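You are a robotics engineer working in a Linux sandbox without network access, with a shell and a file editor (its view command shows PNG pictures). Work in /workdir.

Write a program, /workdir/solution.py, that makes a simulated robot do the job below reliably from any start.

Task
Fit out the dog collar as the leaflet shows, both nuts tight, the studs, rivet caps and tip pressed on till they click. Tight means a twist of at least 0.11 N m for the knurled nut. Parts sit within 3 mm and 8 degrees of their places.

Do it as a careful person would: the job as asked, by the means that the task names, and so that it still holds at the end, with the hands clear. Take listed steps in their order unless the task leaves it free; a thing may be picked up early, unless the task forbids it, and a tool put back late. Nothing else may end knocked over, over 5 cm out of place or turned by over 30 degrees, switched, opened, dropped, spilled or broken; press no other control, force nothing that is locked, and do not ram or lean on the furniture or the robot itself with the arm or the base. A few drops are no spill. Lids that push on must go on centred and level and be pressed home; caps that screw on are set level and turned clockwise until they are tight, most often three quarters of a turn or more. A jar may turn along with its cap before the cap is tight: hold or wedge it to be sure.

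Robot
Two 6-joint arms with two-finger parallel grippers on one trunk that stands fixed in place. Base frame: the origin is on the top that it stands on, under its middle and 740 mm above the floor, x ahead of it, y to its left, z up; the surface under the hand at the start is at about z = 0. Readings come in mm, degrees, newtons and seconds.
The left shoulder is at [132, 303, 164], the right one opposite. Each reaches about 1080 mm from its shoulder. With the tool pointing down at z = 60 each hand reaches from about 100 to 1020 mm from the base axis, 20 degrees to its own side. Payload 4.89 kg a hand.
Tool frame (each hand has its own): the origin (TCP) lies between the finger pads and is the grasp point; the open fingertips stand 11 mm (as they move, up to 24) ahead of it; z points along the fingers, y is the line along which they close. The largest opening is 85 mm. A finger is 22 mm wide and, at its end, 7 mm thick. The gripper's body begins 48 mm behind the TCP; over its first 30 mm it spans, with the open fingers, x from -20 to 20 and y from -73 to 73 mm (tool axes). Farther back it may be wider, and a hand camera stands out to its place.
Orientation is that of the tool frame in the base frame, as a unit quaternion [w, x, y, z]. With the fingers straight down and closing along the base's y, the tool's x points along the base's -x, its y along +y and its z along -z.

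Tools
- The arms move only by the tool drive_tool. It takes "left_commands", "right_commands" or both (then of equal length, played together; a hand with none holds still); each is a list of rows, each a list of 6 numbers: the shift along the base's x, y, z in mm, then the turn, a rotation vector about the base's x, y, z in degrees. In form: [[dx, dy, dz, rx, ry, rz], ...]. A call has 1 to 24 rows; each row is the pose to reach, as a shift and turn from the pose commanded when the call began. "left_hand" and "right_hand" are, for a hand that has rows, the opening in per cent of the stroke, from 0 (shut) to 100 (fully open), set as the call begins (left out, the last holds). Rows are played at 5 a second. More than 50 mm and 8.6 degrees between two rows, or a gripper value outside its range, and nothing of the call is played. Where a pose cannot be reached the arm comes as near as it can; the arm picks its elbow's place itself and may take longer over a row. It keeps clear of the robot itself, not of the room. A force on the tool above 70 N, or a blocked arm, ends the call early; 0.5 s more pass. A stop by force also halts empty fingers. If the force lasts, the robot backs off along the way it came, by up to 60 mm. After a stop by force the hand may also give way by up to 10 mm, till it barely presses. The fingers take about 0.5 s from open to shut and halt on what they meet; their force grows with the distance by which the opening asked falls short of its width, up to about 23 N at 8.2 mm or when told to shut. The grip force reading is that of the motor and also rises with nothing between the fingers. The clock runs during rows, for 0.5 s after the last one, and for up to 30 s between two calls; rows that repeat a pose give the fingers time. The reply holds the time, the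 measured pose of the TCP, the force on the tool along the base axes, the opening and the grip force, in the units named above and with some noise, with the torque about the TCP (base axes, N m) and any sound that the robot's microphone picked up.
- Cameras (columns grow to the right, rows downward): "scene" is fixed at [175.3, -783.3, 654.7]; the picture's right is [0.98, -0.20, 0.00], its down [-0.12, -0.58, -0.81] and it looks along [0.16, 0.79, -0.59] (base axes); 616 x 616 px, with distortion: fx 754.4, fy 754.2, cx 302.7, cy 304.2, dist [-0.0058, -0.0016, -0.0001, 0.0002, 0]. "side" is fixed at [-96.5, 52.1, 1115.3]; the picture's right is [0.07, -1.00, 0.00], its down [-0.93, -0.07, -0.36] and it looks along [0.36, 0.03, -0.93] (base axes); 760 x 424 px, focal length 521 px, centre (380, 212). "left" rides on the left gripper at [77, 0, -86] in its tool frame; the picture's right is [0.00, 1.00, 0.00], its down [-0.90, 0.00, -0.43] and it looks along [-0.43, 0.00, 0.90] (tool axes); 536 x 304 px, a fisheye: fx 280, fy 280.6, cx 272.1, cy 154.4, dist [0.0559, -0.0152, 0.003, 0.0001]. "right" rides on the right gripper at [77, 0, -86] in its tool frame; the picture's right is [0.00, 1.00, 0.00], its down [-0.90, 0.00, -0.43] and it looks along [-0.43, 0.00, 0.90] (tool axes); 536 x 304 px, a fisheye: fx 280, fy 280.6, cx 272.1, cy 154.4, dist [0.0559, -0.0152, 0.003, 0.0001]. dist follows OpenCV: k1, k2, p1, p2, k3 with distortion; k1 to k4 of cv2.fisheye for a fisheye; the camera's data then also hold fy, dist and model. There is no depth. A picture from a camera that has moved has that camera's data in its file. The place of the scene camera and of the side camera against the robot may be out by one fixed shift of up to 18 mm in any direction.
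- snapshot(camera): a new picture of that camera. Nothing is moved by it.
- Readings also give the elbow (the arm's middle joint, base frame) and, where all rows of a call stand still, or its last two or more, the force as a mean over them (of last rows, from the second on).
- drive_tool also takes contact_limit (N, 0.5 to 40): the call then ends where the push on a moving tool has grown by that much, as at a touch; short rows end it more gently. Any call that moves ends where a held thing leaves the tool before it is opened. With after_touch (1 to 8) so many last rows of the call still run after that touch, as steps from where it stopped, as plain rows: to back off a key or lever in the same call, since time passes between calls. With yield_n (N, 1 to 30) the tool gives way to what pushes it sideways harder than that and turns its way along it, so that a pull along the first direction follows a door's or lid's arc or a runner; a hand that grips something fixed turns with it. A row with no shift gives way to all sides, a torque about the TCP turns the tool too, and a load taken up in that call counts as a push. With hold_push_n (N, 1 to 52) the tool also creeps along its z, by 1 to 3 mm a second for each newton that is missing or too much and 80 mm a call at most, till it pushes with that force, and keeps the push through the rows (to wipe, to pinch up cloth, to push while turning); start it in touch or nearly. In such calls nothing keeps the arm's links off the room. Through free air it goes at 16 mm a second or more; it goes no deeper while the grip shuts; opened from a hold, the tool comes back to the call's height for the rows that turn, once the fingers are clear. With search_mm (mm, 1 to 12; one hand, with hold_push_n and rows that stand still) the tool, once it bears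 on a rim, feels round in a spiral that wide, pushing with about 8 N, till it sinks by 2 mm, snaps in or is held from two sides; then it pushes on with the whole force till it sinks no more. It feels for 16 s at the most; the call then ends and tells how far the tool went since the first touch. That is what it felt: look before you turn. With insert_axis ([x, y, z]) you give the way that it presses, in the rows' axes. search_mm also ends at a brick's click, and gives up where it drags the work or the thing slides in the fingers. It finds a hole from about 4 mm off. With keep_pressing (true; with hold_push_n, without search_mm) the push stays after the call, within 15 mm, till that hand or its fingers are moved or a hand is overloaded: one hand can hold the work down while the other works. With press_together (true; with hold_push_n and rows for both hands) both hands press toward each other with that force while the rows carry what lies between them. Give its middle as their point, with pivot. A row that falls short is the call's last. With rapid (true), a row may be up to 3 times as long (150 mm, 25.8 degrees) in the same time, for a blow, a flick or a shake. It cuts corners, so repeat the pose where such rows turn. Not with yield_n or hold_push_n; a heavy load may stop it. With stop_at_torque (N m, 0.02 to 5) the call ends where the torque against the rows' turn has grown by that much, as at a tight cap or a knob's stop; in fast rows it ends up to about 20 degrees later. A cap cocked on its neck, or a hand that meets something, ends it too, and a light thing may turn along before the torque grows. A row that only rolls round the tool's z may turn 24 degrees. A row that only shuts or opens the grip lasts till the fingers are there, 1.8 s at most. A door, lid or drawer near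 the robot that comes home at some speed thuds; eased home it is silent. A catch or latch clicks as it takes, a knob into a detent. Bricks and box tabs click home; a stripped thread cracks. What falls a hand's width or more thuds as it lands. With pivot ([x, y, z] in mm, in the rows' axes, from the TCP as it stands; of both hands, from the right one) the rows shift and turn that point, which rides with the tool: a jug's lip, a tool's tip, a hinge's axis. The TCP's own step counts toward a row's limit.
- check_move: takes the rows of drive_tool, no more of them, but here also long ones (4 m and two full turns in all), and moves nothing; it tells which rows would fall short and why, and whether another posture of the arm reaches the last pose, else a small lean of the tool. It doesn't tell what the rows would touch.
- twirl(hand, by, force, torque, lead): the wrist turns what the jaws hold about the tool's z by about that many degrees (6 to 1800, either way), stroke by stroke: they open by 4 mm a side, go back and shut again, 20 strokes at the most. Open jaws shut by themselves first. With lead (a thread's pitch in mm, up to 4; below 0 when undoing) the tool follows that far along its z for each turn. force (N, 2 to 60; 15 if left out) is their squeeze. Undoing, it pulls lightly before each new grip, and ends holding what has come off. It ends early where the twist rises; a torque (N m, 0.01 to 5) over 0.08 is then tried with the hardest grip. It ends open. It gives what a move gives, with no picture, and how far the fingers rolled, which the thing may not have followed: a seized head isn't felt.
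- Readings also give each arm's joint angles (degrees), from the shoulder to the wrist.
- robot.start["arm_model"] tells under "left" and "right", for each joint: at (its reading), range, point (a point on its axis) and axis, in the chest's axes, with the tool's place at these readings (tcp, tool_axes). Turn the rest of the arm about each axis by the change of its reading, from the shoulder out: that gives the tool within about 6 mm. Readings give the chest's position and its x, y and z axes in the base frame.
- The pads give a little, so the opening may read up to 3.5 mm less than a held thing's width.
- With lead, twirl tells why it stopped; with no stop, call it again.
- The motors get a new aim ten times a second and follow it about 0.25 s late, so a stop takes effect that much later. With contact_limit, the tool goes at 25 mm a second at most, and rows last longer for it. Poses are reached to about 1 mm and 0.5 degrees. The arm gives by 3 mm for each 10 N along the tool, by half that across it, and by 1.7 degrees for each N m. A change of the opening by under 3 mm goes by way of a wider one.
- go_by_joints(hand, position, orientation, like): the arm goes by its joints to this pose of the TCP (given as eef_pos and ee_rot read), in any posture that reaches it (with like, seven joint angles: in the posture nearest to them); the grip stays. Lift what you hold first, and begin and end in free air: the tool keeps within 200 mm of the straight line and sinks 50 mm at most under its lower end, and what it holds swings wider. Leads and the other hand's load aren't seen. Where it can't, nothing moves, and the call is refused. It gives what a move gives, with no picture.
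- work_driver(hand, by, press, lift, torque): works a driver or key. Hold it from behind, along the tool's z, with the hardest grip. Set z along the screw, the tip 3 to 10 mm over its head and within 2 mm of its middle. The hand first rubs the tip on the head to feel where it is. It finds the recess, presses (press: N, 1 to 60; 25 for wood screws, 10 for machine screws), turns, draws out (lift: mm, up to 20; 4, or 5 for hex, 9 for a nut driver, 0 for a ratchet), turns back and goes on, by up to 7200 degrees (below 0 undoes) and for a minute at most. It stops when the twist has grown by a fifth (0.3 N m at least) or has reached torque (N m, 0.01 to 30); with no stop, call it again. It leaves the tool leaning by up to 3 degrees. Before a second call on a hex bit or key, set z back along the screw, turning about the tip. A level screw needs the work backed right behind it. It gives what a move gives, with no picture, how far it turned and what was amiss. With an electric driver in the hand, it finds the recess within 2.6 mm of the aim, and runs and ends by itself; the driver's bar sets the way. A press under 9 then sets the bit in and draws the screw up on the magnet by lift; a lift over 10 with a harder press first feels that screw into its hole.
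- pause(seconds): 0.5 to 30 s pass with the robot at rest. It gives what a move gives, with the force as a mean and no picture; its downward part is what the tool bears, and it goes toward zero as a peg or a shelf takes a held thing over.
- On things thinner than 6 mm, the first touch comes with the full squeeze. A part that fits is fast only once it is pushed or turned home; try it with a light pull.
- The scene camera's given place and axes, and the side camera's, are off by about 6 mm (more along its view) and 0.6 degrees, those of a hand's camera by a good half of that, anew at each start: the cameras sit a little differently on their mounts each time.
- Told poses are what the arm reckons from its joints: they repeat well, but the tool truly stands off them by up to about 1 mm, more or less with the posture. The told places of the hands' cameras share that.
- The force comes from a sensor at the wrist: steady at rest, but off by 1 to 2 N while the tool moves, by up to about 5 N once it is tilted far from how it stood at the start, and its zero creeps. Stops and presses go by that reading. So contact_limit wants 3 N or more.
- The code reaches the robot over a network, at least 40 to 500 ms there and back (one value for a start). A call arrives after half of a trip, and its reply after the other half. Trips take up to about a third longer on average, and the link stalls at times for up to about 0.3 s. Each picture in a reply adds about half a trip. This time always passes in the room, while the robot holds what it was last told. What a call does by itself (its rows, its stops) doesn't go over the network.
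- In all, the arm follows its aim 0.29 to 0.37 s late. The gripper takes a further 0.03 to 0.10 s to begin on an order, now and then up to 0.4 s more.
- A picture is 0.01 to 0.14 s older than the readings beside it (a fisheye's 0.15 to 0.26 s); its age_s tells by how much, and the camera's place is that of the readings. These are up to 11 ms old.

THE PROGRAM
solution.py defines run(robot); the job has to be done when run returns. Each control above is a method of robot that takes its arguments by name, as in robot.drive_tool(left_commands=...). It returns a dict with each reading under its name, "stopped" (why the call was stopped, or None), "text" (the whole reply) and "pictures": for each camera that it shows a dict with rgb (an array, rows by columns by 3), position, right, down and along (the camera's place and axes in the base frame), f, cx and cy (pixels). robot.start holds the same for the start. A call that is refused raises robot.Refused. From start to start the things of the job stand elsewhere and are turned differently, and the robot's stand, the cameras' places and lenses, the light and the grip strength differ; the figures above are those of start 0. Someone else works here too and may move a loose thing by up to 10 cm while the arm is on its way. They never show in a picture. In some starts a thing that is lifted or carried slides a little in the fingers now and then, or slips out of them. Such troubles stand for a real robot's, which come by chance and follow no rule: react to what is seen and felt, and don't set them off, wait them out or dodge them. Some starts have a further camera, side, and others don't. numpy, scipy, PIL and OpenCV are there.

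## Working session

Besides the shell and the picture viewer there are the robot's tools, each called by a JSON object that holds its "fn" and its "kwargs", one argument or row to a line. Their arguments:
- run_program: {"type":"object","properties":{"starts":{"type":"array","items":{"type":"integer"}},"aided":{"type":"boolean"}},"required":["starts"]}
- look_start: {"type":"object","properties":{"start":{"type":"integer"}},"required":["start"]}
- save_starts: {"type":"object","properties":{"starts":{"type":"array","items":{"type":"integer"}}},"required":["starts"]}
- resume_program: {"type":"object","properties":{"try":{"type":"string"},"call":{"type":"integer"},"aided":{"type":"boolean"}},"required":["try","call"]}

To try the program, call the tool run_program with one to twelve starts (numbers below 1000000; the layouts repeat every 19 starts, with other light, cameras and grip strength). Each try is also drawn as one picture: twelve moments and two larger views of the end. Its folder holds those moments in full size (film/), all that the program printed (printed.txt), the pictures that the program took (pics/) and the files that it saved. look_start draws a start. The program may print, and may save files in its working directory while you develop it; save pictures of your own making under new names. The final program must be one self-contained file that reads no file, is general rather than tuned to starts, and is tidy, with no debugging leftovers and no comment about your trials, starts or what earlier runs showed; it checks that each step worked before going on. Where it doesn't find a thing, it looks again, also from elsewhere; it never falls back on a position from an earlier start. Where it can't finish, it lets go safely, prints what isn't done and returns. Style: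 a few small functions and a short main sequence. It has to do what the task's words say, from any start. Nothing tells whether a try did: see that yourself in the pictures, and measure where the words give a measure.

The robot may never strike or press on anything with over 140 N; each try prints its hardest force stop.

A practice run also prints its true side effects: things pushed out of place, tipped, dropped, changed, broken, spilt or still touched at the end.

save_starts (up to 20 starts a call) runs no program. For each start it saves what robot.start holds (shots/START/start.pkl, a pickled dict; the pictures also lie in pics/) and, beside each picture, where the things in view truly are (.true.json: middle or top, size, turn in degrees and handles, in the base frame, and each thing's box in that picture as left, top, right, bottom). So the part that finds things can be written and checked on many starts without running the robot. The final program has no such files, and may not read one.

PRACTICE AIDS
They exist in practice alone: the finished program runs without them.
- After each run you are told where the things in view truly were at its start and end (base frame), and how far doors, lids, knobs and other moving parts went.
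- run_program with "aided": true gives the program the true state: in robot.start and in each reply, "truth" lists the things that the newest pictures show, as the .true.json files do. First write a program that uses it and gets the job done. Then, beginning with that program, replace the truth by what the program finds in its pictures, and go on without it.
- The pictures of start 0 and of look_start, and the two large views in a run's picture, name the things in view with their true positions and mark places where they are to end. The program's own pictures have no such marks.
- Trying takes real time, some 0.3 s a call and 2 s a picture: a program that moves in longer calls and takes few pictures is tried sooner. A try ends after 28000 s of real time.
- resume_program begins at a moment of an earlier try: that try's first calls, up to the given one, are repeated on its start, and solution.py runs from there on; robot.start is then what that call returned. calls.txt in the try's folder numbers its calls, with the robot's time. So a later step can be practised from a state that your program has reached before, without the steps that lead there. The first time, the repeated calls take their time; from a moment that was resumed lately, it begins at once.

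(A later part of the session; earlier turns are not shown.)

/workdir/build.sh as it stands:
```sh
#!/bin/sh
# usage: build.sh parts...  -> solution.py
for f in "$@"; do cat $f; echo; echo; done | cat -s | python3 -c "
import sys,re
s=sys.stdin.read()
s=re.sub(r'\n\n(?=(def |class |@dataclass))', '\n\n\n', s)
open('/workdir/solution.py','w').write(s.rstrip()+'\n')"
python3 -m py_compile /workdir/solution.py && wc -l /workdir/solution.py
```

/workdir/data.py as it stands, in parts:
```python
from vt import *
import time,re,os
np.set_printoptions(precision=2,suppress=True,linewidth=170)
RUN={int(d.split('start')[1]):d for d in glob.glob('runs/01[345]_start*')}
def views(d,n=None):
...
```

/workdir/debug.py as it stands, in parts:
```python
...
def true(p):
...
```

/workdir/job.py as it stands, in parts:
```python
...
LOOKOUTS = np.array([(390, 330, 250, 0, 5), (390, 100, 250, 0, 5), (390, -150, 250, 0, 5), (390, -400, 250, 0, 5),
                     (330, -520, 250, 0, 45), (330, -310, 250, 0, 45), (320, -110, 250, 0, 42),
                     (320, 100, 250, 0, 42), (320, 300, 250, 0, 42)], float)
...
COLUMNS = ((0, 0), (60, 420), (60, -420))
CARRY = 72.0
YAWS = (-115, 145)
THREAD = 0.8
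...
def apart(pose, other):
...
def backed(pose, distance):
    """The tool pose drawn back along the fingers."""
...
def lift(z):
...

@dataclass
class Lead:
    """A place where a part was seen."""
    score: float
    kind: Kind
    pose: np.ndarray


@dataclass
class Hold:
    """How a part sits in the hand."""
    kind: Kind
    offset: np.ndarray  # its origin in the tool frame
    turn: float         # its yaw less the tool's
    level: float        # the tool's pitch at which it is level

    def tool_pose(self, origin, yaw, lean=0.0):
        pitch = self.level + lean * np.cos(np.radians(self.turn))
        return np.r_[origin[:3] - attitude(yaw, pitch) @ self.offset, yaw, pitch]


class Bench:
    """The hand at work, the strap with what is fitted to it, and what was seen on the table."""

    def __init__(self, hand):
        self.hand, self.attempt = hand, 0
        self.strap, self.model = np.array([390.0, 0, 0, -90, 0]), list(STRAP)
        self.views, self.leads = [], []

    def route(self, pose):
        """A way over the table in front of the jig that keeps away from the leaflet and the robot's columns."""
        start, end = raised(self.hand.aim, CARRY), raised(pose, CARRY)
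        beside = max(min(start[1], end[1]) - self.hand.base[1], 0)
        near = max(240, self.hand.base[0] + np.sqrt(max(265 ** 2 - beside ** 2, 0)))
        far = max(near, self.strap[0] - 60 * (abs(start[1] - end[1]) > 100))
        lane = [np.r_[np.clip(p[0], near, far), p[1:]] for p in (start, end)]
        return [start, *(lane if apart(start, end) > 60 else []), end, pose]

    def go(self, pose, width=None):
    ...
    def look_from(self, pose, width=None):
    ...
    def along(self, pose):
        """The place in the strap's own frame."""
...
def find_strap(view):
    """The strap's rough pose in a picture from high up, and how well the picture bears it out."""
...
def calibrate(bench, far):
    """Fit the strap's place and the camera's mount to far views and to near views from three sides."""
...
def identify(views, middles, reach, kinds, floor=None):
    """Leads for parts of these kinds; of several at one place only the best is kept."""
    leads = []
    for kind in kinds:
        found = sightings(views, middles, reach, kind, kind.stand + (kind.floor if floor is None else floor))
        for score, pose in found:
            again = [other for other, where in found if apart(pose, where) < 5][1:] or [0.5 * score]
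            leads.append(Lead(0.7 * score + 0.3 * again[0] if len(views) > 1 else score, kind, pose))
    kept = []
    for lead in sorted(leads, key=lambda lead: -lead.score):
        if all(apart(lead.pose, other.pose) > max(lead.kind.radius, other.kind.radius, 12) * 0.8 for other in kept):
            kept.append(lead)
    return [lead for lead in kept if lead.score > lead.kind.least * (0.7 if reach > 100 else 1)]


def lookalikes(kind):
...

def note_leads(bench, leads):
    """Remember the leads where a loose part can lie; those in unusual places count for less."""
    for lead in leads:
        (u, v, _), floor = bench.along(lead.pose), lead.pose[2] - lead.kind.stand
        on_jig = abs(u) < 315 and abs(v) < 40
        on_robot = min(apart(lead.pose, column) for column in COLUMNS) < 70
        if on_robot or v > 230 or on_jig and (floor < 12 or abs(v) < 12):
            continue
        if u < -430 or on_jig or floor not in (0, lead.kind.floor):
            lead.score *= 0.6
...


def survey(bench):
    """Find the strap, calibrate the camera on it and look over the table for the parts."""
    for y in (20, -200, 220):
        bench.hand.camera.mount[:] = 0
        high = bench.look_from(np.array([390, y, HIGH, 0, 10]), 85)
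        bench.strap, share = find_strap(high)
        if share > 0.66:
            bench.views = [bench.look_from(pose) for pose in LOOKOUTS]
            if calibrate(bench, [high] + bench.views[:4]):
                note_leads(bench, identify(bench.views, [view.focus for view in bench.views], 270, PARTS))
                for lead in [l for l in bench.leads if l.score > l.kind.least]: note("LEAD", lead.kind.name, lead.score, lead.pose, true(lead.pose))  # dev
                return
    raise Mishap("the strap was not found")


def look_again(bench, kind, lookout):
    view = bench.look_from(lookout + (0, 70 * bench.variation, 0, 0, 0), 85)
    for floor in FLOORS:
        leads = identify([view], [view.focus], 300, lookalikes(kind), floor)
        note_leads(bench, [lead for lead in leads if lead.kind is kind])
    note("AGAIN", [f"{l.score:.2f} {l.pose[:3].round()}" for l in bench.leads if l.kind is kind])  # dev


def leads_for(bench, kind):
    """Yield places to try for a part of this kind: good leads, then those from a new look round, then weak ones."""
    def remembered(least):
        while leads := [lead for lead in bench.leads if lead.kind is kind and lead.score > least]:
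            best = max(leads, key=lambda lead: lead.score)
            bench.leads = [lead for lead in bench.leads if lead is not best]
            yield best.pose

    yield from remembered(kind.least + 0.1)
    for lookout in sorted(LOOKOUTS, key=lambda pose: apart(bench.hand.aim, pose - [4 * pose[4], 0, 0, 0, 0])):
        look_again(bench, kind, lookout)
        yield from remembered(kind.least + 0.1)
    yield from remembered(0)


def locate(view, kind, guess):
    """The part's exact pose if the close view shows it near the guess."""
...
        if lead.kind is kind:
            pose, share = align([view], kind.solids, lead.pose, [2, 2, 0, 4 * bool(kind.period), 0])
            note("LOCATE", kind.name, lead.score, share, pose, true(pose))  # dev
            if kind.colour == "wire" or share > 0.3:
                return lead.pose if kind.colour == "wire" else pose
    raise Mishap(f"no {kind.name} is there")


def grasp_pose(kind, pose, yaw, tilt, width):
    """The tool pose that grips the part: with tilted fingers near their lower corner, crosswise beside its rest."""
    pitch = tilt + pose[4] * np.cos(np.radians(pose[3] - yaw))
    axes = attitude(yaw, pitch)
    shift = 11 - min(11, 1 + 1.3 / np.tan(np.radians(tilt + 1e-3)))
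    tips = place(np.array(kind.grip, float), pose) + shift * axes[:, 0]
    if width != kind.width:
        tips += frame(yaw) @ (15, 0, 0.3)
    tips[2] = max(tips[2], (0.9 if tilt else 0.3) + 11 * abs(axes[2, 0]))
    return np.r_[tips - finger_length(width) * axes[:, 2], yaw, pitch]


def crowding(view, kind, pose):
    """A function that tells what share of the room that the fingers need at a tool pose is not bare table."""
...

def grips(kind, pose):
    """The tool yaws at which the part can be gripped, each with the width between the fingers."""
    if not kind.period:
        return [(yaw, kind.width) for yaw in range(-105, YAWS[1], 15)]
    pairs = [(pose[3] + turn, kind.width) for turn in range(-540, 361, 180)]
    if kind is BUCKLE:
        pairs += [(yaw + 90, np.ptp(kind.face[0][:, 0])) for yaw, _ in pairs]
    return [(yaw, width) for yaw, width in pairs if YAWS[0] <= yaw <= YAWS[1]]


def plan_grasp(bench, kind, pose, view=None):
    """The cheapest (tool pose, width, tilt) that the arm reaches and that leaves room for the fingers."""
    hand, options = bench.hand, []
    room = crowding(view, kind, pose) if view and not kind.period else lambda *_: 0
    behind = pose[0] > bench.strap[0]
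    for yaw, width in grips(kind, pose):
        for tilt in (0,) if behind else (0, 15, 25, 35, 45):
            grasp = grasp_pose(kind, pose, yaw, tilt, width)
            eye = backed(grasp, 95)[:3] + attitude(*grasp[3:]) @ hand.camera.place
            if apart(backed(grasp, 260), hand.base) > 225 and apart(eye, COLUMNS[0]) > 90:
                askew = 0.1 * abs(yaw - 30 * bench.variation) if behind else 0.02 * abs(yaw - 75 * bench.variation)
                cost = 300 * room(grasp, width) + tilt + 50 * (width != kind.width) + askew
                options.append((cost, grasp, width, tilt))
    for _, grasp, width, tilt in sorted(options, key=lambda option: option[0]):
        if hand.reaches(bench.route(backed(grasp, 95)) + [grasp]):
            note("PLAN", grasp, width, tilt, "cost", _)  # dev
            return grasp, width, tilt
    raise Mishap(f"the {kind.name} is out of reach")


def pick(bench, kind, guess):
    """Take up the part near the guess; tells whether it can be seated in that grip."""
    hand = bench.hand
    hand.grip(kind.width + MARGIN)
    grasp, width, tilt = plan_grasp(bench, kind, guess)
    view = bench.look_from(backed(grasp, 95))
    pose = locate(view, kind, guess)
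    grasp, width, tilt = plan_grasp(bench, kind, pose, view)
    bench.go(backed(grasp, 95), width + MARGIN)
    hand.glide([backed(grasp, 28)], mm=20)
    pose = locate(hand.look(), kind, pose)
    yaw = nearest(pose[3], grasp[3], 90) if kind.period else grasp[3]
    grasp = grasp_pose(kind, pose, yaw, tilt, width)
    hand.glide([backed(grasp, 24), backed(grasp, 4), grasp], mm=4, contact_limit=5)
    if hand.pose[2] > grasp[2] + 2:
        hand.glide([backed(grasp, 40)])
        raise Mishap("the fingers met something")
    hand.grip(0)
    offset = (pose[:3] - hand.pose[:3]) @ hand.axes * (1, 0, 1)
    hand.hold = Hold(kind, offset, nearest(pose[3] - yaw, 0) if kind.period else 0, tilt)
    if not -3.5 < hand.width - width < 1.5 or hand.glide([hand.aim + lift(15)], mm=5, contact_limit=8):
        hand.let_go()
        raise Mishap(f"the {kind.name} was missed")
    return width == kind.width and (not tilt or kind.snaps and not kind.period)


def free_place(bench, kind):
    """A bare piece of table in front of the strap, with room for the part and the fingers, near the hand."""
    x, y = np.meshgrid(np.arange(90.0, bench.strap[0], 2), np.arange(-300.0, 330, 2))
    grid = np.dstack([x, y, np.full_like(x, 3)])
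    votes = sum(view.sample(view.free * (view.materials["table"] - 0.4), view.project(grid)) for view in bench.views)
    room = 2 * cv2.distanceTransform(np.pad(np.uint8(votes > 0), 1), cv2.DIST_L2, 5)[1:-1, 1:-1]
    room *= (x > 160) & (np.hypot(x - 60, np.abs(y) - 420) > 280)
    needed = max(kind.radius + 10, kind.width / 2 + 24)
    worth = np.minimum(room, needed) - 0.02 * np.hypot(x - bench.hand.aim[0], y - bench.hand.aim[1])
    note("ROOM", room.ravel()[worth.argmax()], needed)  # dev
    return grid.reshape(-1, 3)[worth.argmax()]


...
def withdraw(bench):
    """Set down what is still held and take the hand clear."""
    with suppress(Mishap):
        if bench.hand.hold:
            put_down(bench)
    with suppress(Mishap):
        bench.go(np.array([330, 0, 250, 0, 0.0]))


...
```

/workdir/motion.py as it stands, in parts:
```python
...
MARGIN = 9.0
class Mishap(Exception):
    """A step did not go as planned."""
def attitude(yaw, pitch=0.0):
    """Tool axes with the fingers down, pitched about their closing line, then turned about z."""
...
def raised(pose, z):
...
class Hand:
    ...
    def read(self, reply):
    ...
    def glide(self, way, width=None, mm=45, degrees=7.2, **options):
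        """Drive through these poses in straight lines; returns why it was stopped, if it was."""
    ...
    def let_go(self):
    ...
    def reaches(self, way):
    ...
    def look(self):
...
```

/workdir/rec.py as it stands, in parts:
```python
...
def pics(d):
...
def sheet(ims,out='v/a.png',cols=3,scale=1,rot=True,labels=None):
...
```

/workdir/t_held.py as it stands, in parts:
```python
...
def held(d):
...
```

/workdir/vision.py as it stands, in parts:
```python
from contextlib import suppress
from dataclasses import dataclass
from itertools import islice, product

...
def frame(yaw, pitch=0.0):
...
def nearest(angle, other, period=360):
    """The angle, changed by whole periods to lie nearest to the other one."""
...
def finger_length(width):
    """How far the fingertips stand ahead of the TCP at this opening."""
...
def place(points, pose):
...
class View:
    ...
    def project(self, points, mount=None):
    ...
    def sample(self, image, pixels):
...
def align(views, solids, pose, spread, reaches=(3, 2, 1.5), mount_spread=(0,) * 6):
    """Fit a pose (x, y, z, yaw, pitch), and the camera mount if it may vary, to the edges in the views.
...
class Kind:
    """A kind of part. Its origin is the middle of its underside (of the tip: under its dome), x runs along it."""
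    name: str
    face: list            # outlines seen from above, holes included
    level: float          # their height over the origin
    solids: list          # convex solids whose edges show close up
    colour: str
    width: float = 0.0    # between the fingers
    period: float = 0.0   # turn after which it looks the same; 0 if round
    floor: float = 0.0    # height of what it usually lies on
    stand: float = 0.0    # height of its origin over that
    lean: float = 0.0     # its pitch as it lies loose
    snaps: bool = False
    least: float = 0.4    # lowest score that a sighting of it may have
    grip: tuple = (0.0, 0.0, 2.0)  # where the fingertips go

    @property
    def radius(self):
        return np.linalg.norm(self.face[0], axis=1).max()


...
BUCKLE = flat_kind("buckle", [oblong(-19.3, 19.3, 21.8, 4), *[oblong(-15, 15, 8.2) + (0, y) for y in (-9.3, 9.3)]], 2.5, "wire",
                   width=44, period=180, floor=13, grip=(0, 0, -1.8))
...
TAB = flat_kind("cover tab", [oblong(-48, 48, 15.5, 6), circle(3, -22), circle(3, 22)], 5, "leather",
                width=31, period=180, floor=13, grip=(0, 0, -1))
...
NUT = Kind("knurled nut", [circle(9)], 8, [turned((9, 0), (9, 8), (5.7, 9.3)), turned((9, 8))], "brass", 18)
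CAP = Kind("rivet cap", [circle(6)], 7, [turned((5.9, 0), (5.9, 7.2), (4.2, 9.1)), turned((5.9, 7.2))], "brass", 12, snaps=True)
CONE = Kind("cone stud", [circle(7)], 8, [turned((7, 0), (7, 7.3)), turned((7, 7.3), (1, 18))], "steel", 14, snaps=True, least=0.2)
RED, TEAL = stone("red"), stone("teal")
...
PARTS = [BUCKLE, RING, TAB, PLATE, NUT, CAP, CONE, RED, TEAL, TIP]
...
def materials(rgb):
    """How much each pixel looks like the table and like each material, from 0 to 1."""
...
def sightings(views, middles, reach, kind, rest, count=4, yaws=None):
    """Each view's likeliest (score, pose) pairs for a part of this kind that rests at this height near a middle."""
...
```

```bash
cd /workdir && grep "^DROPPED" runs/020_start117/log.txt | grep -o "(\[34[^)]*)" ; grep -B9 "^DROPPED" runs/020_start117/log.txt | cut -c1-120; python3 - <<'E'
from data import *
V=[p for p in pics('runs/020_start117') if p['side']=='right']
import re
L=open('runs/020_start117/log.txt').read()
n=int(re.findall(r'picture (\d+)\nDROPPED',L)[0])
P=pics('runs/020_start117')
ims=[P[n]['rgb'],P[n+1]['rgb']]
L=open('runs/020_start104/log.txt').read()
m=re.search(r'picture (\d+)\nLOCATE rivet cap 0.47',L); k=int(m[1]); P=pics('runs/020_start104')
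ims+=[P[k]['rgb'],P[k+1]['rgb']]
sheet(ims,cols=2,scale=1.4)
E
```

```text
([342.0, -138.0, 7.0], 117)
  #419 710.8 5 r [219.9, 73.3, 54.4] 0 F [-0.1, -0.2, -0.6] Mz 0.05 w 23.6 0.1 
  #420 picture 66
LOCATE teal stud 0.82 0.72 [219.67, 73.78, 0.0, 0.0, 0.0] TRUE stone stud [219.0, 74.0, 7.0] yaw -28.0 tilt 0 [0.0, 13.0
  #421 713.8 9 r [219.9, 73.9, 25.6] 0 F [0.6, 0.0, -0.3] Mz 0.03 w 23.6 0.1 
  #422 715.1 1 r [219.9, 73.9, 25.5] 0 F [0.3, 0.0, -0.5] Mz 0.02 w 14.8 27.7 
  #423 716.8 4 r [219.7, 73.7, 40.6] 0 F [0.7, -1.0, -1.2] Mz 0.0 w 14.8 27.8 
  #424 721.2 19 r [385.3, -105.2, 71.7] 90 F [0.3, -0.4, -0.6] Mz 0.01 w 0.0 22.6 stopped in row 19 (right hand): the he
MISHAP the part slipped out of the fingers
  #425 picture 67
DROPPED [385.3, -105.2, 71.7, 89.59, 0.08] [([396.0, 144.0, 24.0], 0), ([396.0, 112.0, 26.0], 0), ([396.0, 80.0, 24.0], 
```

View /workdir/v/a.png

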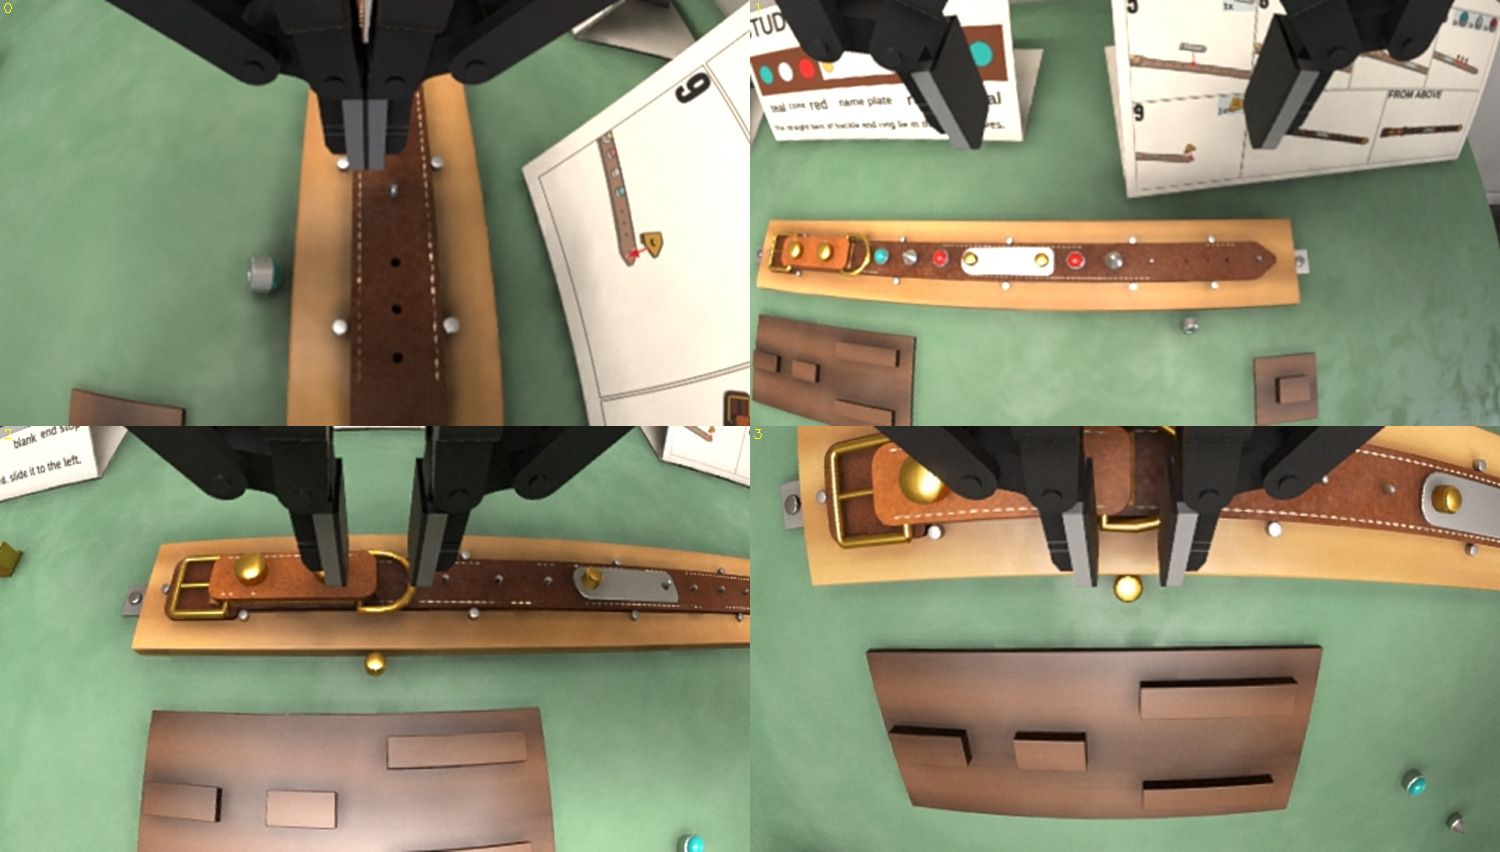

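```bash
cd /workdir && cat > ed.py <<'E'
import re
class Ed:
    def __init__(s,f): s.f=f; s.s=open(f).read()
    def rep(s,a,b):
        assert a in s.s,a
        s.s=s.s.replace(a,b)
    def func(s,name,new):
        m=re.search(r'^def '+name+r'\(.*?(?=^\n\n(def |class |@)|\Z)',s.s,re.S|re.M); assert m,name
        s.s=s.s[:m.start()]+new.strip('\n')+'\n'+s.s[m.end():]
    def save(s): open(s.f,'w').write(s.s)
E
python3 - <<'E'
from ed import Ed
v=Ed('vision.py')
v.rep('least: float = 0.4    #','least: float = 0.28   #')
v.rep('least=0.2)','least=0.15)')
v.save()
j=Ed('job.py')
j.rep('CARRY = 72.0\n','PLAN = np.dstack(np.meshgrid(np.arange(0.0, 640, 2), np.arange(-640.0, 640, 2), 3.0))\nCARRY = 72.0\n')
j.rep('self.views, self.leads = [], []','self.bare, self.leads = None, []')
j.rep('''        start, end = raised(self.hand.aim, CARRY), raised(pose, CARRY)
''','''        start, end = (backed(p, max(CARRY - p[2], 0) / np.cos(np.radians(p[4]))) for p in (self.hand.aim, pose))
''')
j.rep('lead.kind.least * (0.7 if reach > 100 else 1)]','lead.kind.least]')
j.func('note_leads','''
def blocked(bench, pose):
    """Whether the leaflet or a card stands on the way to this place behind the strap."""
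    x, y = PLAN[..., 0], PLAN[..., 1]
    way = (x > bench.strap[0] + 50) & (x < pose[0] + 10) & (abs(y - pose[1]) < 25)
    return pose[0] > bench.strap[0] + 230 or np.sum(bench.bare[way] < 0) > 400


def note_leads(bench, leads):
    """Remember the leads where a loose part can lie; those in unusual places count for less."""
    for lead in leads:
        (u, v, _), floor = bench.along(lead.pose), lead.pose[2] - lead.kind.stand
        on_jig = abs(u) < 315 and abs(v) < 40
        on_robot = min(apart(lead.pose, column) for column in COLUMNS) < 70
        if on_robot or on_jig and (floor < 12 or abs(v) < 12) or v > 40 and (floor or blocked(bench, lead.pose)):
            continue
        if u < -430 or on_jig or floor not in (0, lead.kind.floor):
            lead.score *= 0.6
        bench.leads = [old for old in bench.leads if np.linalg.norm((old.pose - lead.pose)[:3]) > 4.5] + [lead]
''')
j.rep('''            bench.views = [bench.look_from(pose) for pose in LOOKOUTS]
            if calibrate(bench, [high] + bench.views[:4]):
                note_leads(bench, identify(bench.views, [view.focus for view in bench.views], 270, PARTS))
''','''            views = [bench.look_from(pose) for pose in LOOKOUTS]
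            if calibrate(bench, [high] + views[:4]):
                bench.bare = sum(view.sample(view.free * (view.materials["table"] - 0.4), view.project(PLAN)) for view in views)
                note_leads(bench, identify(views, [view.focus for view in views], 270, PARTS))
''')
j.rep('''    view = bench.look_from(lookout + (0, 70 * bench.variation, 0, 0, 0), 85)
''','''    with suppress(Mishap):
        bench.go(lookout + (0, 70 * bench.variation, 0, 0, 0), 85)
    view = bench.hand.look()
''')
j.rep('''note("AGAIN", [f"{l.score:.2f} {l.pose[:3].round()}" for l in bench.leads if l.kind is kind])''','''note("AGAIN", [f"{l.score:.2f} {l.pose[:3].round()}" for l in sorted(bench.leads, key=lambda l: -l.score) if l.kind is kind][:4])''')
j.rep('kind.least + 0.1)','kind.least + 0.14)')
j.func('locate','''
def locate(view, kind, guess):
    """The part's exact pose if the close view shows it near the guess."""
    score, pose = sightings([view], [guess], 12, kind, guess[2], 1)[0]
    if kind.colour != "wire":
        pose, score = align([view], kind.solids, pose, [2, 2, 0, 4 * bool(kind.period), 0])
    note("LOCATE", kind.name, score, pose, true(pose))  # dev
    if score < 0.4:
        raise Mishap(f"no {kind.name} is there")
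    return pose


def recognise(view, kind, guess):
    """Like locate, but it also makes sure that the thing is no other part."""
    for lead in identify([view], [guess], 12, lookalikes(kind), guess[2] - kind.stand):
        if lead.kind is kind:
            return locate(view, kind, lead.pose)
    raise Mishap(f"no {kind.name} is there")
''')
j.func('grasp_pose','''
@dataclass
class Grip:
    """A way to take a part."""
    yaw: float
    width: float
    aside: float = 0.0  # how far off the part's middle the fingers stand, along the tool's x
    tilt: float = 0.0

    def pose(self, kind, part):
        """The tool pose for it; tilted fingers take the part near their lower corner."""
        yaw = nearest(part[3], self.yaw, 90) if kind.period else self.yaw
        pitch = self.tilt + part[4] * np.cos(np.radians(part[3] - yaw))
        axes = attitude(yaw, pitch)
        shift = 11 - min(11, 1 + 1.3 / np.tan(np.radians(self.tilt + 1e-3)))
        tips = place(np.array(kind.grip, float), part) + shift * axes[:, 0] + frame(yaw) @ (self.aside, 0, 0.02 * self.aside)
        tips[2] = max(tips[2], (0.9 if self.tilt else 0.3) + 11 * abs(axes[2, 0]))
        return np.r_[tips - finger_length(self.width) * axes[:, 2], yaw, pitch]

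    def suits(self, kind):
        """Whether the part can be seated as it is held."""
        return kind.snaps and not kind.period or not (self.tilt or self.aside)
''')
j.func('grips','''
def grips(kind, pose):
    """The upright grips for a part: round ones also off their middle, the buckle also crosswise beside its rest."""
    if not kind.period:
        return [Grip(yaw, kind.width, aside) for yaw in range(-105, YAWS[1], 15) for aside in (0, 8, -8)]
    options = [Grip(pose[3] + turn, kind.width) for turn in range(-540, 361, 180)]
    if kind is BUCKLE:
        options += [Grip(grip.yaw + 90, np.ptp(kind.face[0][:, 0]), 15) for grip in options]
    return [grip for grip in options if YAWS[0] <= grip.yaw <= YAWS[1]]
''')
j.func('plan_grasp','''
def plan_grip(bench, kind, pose, view=None):
    """The simplest grip that the arm reaches, that the camera can watch and that leaves room for the fingers."""
    hand, options = bench.hand, []
    room = crowding(view, kind, pose) if view and not kind.period else lambda *_: 0
    behind = pose[0] > bench.strap[0]
    for grip in grips(kind, pose):
        askew = 0.1 * abs(grip.yaw - 30 * bench.variation) if behind else 0.02 * abs(grip.yaw - 75 * bench.variation)
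        cost = 300 * room(grip.pose(kind, pose), grip.width) + abs(grip.aside) + 40 * (grip.width != kind.width) + askew
        tilts = (0,) if behind or grip.aside and not kind.period else (0, 15, 25, 35, 45)
        options += [(cost + tilt, replace(grip, tilt=tilt)) for tilt in tilts]
    for _, grip in sorted(options, key=lambda option: option[0]):
        grasp = grip.pose(kind, pose)
        eye = backed(grasp, 95)[:3] + attitude(*grasp[3:]) @ hand.camera.place
        way = bench.route(backed(grasp, 95)) + [grasp, grasp + lift(15), backed(grasp + lift(15), 45)]
        if apart(backed(grasp, 260), hand.base) > 225 and apart(eye, COLUMNS[0]) > 90 and hand.reaches(way):
            note("PLAN", grasp, str(grip), "cost", _)  # dev
            return grip
    raise Mishap(f"the {kind.name} is out of reach")
''')
j.func('pick','''
def pick(bench, kind, guess):
    """Take up the part near the guess; tells whether it can be seated in that grip."""
    hand = bench.hand
    hand.grip(kind.width + MARGIN)
    view = bench.look_from(backed(plan_grip(bench, kind, guess).pose(kind, guess), 95))
    pose = recognise(view, kind, guess)
    grip = plan_grip(bench, kind, pose, view)
    bench.go(backed(grip.pose(kind, pose), 95), grip.width + MARGIN)
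    hand.glide([backed(grip.pose(kind, pose), 28)], mm=20)
    pose = locate(hand.look(), kind, pose)
    grasp = grip.pose(kind, pose)
    hand.glide([backed(grasp, 24), backed(grasp, 4), grasp], mm=4, contact_limit=5)
    if hand.pose[2] > grasp[2] + 2:
        hand.glide([backed(grasp, 40)])
        raise Mishap("the fingers met something")
    hand.grip(0)
    offset = (pose[:3] - hand.pose[:3]) @ hand.axes * (1, 0, 1)
    hand.hold = Hold(kind, offset, nearest(pose[3] - grasp[3], 0) if kind.period else 0, grip.tilt)
    if not -3.5 < hand.width - grip.width < 1.5 or hand.glide([hand.aim + lift(15)], mm=5, contact_limit=8):
        hand.let_go()
        raise Mishap(f"the {kind.name} was missed")
    return grip.suits(kind)
''')
j.func('free_place','''
def free_place(bench, kind):
    """A bare piece of table in front of the strap, with room for the part and the fingers, near the hand."""
    x, y = PLAN[..., 0], PLAN[..., 1]
    room = 2 * cv2.distanceTransform(np.uint8(bench.bare > 0), cv2.DIST_L2, 5)
    room *= (x > 160) & (x < bench.strap[0]) & (np.hypot(x, y) > 185)
    room *= (abs(y) < 330) & (np.hypot(x - 60, abs(y) - 420) > 280)
    needed = max(kind.radius + 10, kind.width / 2 + 24)
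    worth = np.minimum(room, needed) - 0.02 * np.hypot(x - bench.hand.aim[0], y - bench.hand.aim[1])
    note("ROOM", room.ravel()[worth.argmax()], needed)  # dev
    return PLAN.reshape(-1, 3)[worth.argmax()]
''')
j.save()
v=Ed('vision.py'); v.rep('import dataclass\n','import dataclass, replace\n'); v.save()
E
./build.sh vision.py motion.py job.py debug.py
cat > t_id.py <<'E'
from data import *
from multiprocessing import Pool
import types
exec(open('solution.py').read().split('import pickle as _pk')[0])
import t_cal
ROOM=[]
note=lambda *a:ROOM.append(round(float(a[1]-a[2])))
TN={'red stud':'stone stud','teal stud':'stone stud'}
def one(d):
    V=views(d,13); T={(t['name'],*t['centre']):t for v in V[1:10] for t in v.truth}.values()
    b=Bench(types.SimpleNamespace(aim=np.array([300,0.]))); b.strap=t_cal.calibrate(V[:5],sorted(V[10:13],key=lambda v:abs(v.tool_axes[0,1])),find_strap(V[0])[0])[0]; V=V[:10]
    b.bare=sum(view.sample(view.free * (view.materials["table"] - 0.4), view.project(PLAN)) for view in V[1:])
    note_leads(b,identify(V[1:],[v.focus for v in V[1:]],270,PARTS)); o=[]; hit=set(); bl=[0]
    x, y = PLAN[..., 0], PLAN[..., 1]
    for l in b.leads:
        t=min(T,key=lambda t:apart(t['centre'],l.pose))
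        if apart(t['centre'],l.pose)<8 and t['name']==TN.get(l.kind.name,l.kind.name):
            hit.add(id(t)); o+=[f'low {l.kind.name[:4]} {l.score:.2f}'] if l.score<l.kind.least+.14 else []
            bl.append(int(np.sum(b.bare[(x > b.strap[0] + 50) & (x < l.pose[0] + 10) & (abs(y - l.pose[1]) < 25)] < 0)))
        elif l.score>l.kind.least+.14 or l.pose[0]>b.strap[0]+50 and l.pose[1]<400: o.append(f'F {l.kind.name[:4]} {l.score:.2f} {l.pose[0]:.0f},{l.pose[1]:.0f}')
    ROOM.clear(); [free_place(b,k) for k in (TAB,BUCKLE,NUT)]
    cv2.imwrite(f'v/bare{d.split("start")[1]}.png',np.uint8(127+127*np.sign(b.bare)))
    return f"{d[9:]} {len(b.leads)} bl{max(bl)} {ROOM} {o} {[(t['name'],t['centre']) for t in T if id(t) not in hit and t['name'] in [TN.get(k.name,k.name) for k in PARTS]]}"
if __name__=='__main__':
    for l in Pool(2).map(one,sorted(glob.glob('runs/019_start*'))+sorted(glob.glob('runs/020_start11[3-9]'))): print(l)
E
time OMP_NUM_THREADS=1 python3 t_id.py
```

```text
962 /workdir/solution.py
start101 25 bl77 [0, 0, 0] ['F cone 0.50 284,529', 'F cone 0.34 285,360', 'F cone 0.29 278,351'] []
start102 25 bl70 [0, 0, 1] ['F cone 0.21 541,190'] []
start103 26 bl228 [1, 0, 1] ['F cone 0.26 374,-490', 'F cone 0.24 438,65', 'F cone 0.18 413,-83'] []
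start104 28 bl77 [0, 10, 23] ['low rive 0.30', 'F cone 0.20 564,357', 'F cone 0.19 569,7', 'F cone 0.18 521,-88'] []
start105 29 bl124 [1, 0, 1] ['F cone 0.33 285,559', 'F cone 0.31 531,-139', 'F cone 0.25 509,194', 'F cone 0.20 509,-37', 'F cone 0.19 586,5'] []
start106 23 bl68 [0, 1, 0] [] []
start107 22 bl69 [0, 1, 2] ['F cone 0.18 514,-134', 'F cone 0.17 575,-13'] []
start108 26 bl79 [-5, 0, 0] ['low rive 0.38', 'F cone 0.22 469,39', 'F cone 0.19 417,-446', 'F cone 0.16 438,-34'] []
start109 30 bl150 [0, 0, 1] ['F cone 0.24 427,-510', 'F cone 0.24 465,-100', 'F cone 0.19 456,-196', 'F cone 0.17 444,-327'] []
start110 33 bl0 [1, 0, 1] ['F cone 0.20 593,-190', 'F cone 0.19 574,157', 'F cone 0.16 493,-273'] []
start111 21 bl80 [1, 0, 1] ['F cone 0.34 286,559', 'F cone 0.23 539,-102', 'F cone 0.18 524,-510'] []
start112 23 bl75 [2, 0, 1] ['F cone 0.32 284,558', 'F cone 0.19 562,-115'] []
start113 24 bl19 [-9, 0, 1] ['F cone 0.22 459,64', 'F cone 0.19 428,19', 'F cone 0.19 425,-388'] []
start114 27 bl73 [0, 1, 1] ['F cone 0.20 493,394', 'F cone 0.18 457,-433', 'F cone 0.16 474,-22'] []
start115 26 bl118 [0, 0, 0] ['F cone 0.21 546,335', 'F cone 0.16 518,-11', 'F cone 0.16 441,-70', 'F cone 0.15 444,-480'] []
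start116 22 bl75 [1, 1, 1] ['F cone 0.33 285,560'] []
start117 27 bl79 [0, 0, 11] ['F cone 0.21 528,24', 'F cone 0.20 554,372', 'F cone 0.18 466,-92', 'F cone 0.16 459,-552'] []
start118 29 bl76 [0, 0, 1] ['F cone 0.20 542,132', 'F cone 0.17 523,-255', 'F cone 0.16 598,-211'] []
start119 24 bl58 [1, 0, 1] ['F cone 0.21 454,16', 'F cone 0.20 360,-99', 'F cone 0.20 442,366'] []
real	4m39.779s
user	7m31.930s
sys	0m53.588s
```

```bash
cd /workdir && python3 - <<'E'
from ed import Ed
j=Ed('job.py')
j.rep('(self.aside, 0, 0.02 * self.aside)','(self.aside, 0, 0)')
j.rep('(abs(y - pose[1]) < 25)','(abs(y - pose[1]) < 40)'); j.rep('< 0) > 400','< 0) > 500')
j.rep('kind.least + 0.14)','kind.least + 0.12)')
j.save()
v=Ed('vision.py'); v.rep('least=0.15)','least=0.2)'); v.save()
E
./build.sh vision.py motion.py job.py debug.py
cat > summ.py <<'E'
import sys,glob,re
for d in sorted(glob.glob(f'runs/{sys.argv[1]}_*')):
    L=open(d+'/log.txt').read().split('\n'); step=''; o=[]
    for l in L:
        if l.startswith('====='): step=l[6:]
        if l.startswith(('MISHAP','PICK FAILED','Traceback')): o.append(f'{step}: {l[:70]}')
        if 'out of reach, appr' in l or 'above 70' in l or 'blocked' in l: o.append(f'{step}: {l[:50]}..{l[80:200]}')
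    print(d[5:],'snaps',sum('heard: snap' in l for l in L),'wring',sum(l.startswith('WRING True') for l in L),sum(l.startswith('WRING False') for l in L),'search',sum(l.startswith('SEARCHED') for l in L),'top',sum(l.startswith('LOWERED 22') for l in L),'again',sum(l.startswith('AGAIN') for l in L),'down',sum(l.startswith('ROOM') for l in L))
    for x in o[:int(sys.argv[2]) if len(sys.argv)>2 else 4]: print('    ',x)
E
python3 summ.py 020 2
```

```text
962 /workdir/solution.py
020_start104 snaps 1 wring 4 0 search 0 top 0 again 54 down 1
     buckle -239: MISHAP the buckle has slid in the fingers
     rivet cap 62: PICK FAILED no rivet cap is there [599.56, -194.48, 13.0, 0.0, 0.0]
020_start105 snaps 9 wring 4 0 search 3 top 1 again 0 down 0
020_start108 snaps 1 wring 4 1 search 0 top 0 again 48 down 1
     buckle -239: MISHAP the buckle has slid in the fingers
     rivet cap 62: PICK FAILED no rivet cap is there [228.5, 406.94, 0.0, 0.0, 0.0]
020_start111 snaps 9 wring 4 0 search 2 top 0 again 9 down 0
020_start112 snaps 9 wring 4 0 search 1 top 0 again 0 down 0
020_start113 snaps 9 wring 4 0 search 1 top 0 again 2 down 1
     rivet cap 62: PICK FAILED no rivet cap is there [191.56, 58.93, 0.0, 0.0, 0.0]
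020_start114 snaps 9 wring 4 0 search 1 top 1 again 2 down 0
     rivet cap -2:   #250 538.6 9 r [52.3, 77.9, 30.1] -14 F [0.6, 2...ht hand out of reach, approached as far as the arm can: row 8 (row 8: the arm would meet the robot's body; short by 4.0 
     rivet cap -2: PICK FAILED the fingers met something [52.85, 76.98, 0.0, 0.0, 0.0]
020_start115 snaps 3 wring 4 0 search 0 top 0 again 0 down 6
     cone stud -63:   #319 606.0 4 r [155.3, -288.1, 28.3] 29 F [-0.3,...4 right hand out of reach, approached as far as the arm can: row 1 (row 1: the arm would meet the robot's body; short b
     cone stud -63:   #320 607.1 18 r [155.3, -288.1, 28.3] 29 F [-0.4..4.7 right hand out of reach, approached as far as the arm can: row 1 (row 1: the arm would meet the robot's body; short 
020_start116 snaps 9 wring 4 0 search 1 top 0 again 0 down 0
020_start117 snaps 7 wring 4 0 search 0 top 0 again 33 down 0
     teal stud 155: MISHAP the part slipped out of the fingers
     teal stud 155:   #438 753.2 18 r [335.0, 387.6, 248.4] 0 F [-0.5,.. right hand out of reach, approached as far as the arm can: row 15 (row 15: joint 3 at its end (1 is at the shoulder); s
020_start118 snaps 9 wring 4 0 search 1 top 0 again 0 down 0
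020_start119 snaps 8 wring 4 0 search 0 top 0 again 45 down 6
     strap tip 250: PICK FAILED no strap tip is there [170.0, -12.0, 4.0, -180.0, 11.0]
     strap tip 250: PICK FAILED no strap tip is there [171.98, -13.06, 4.0, 184.45, 11.0]
```

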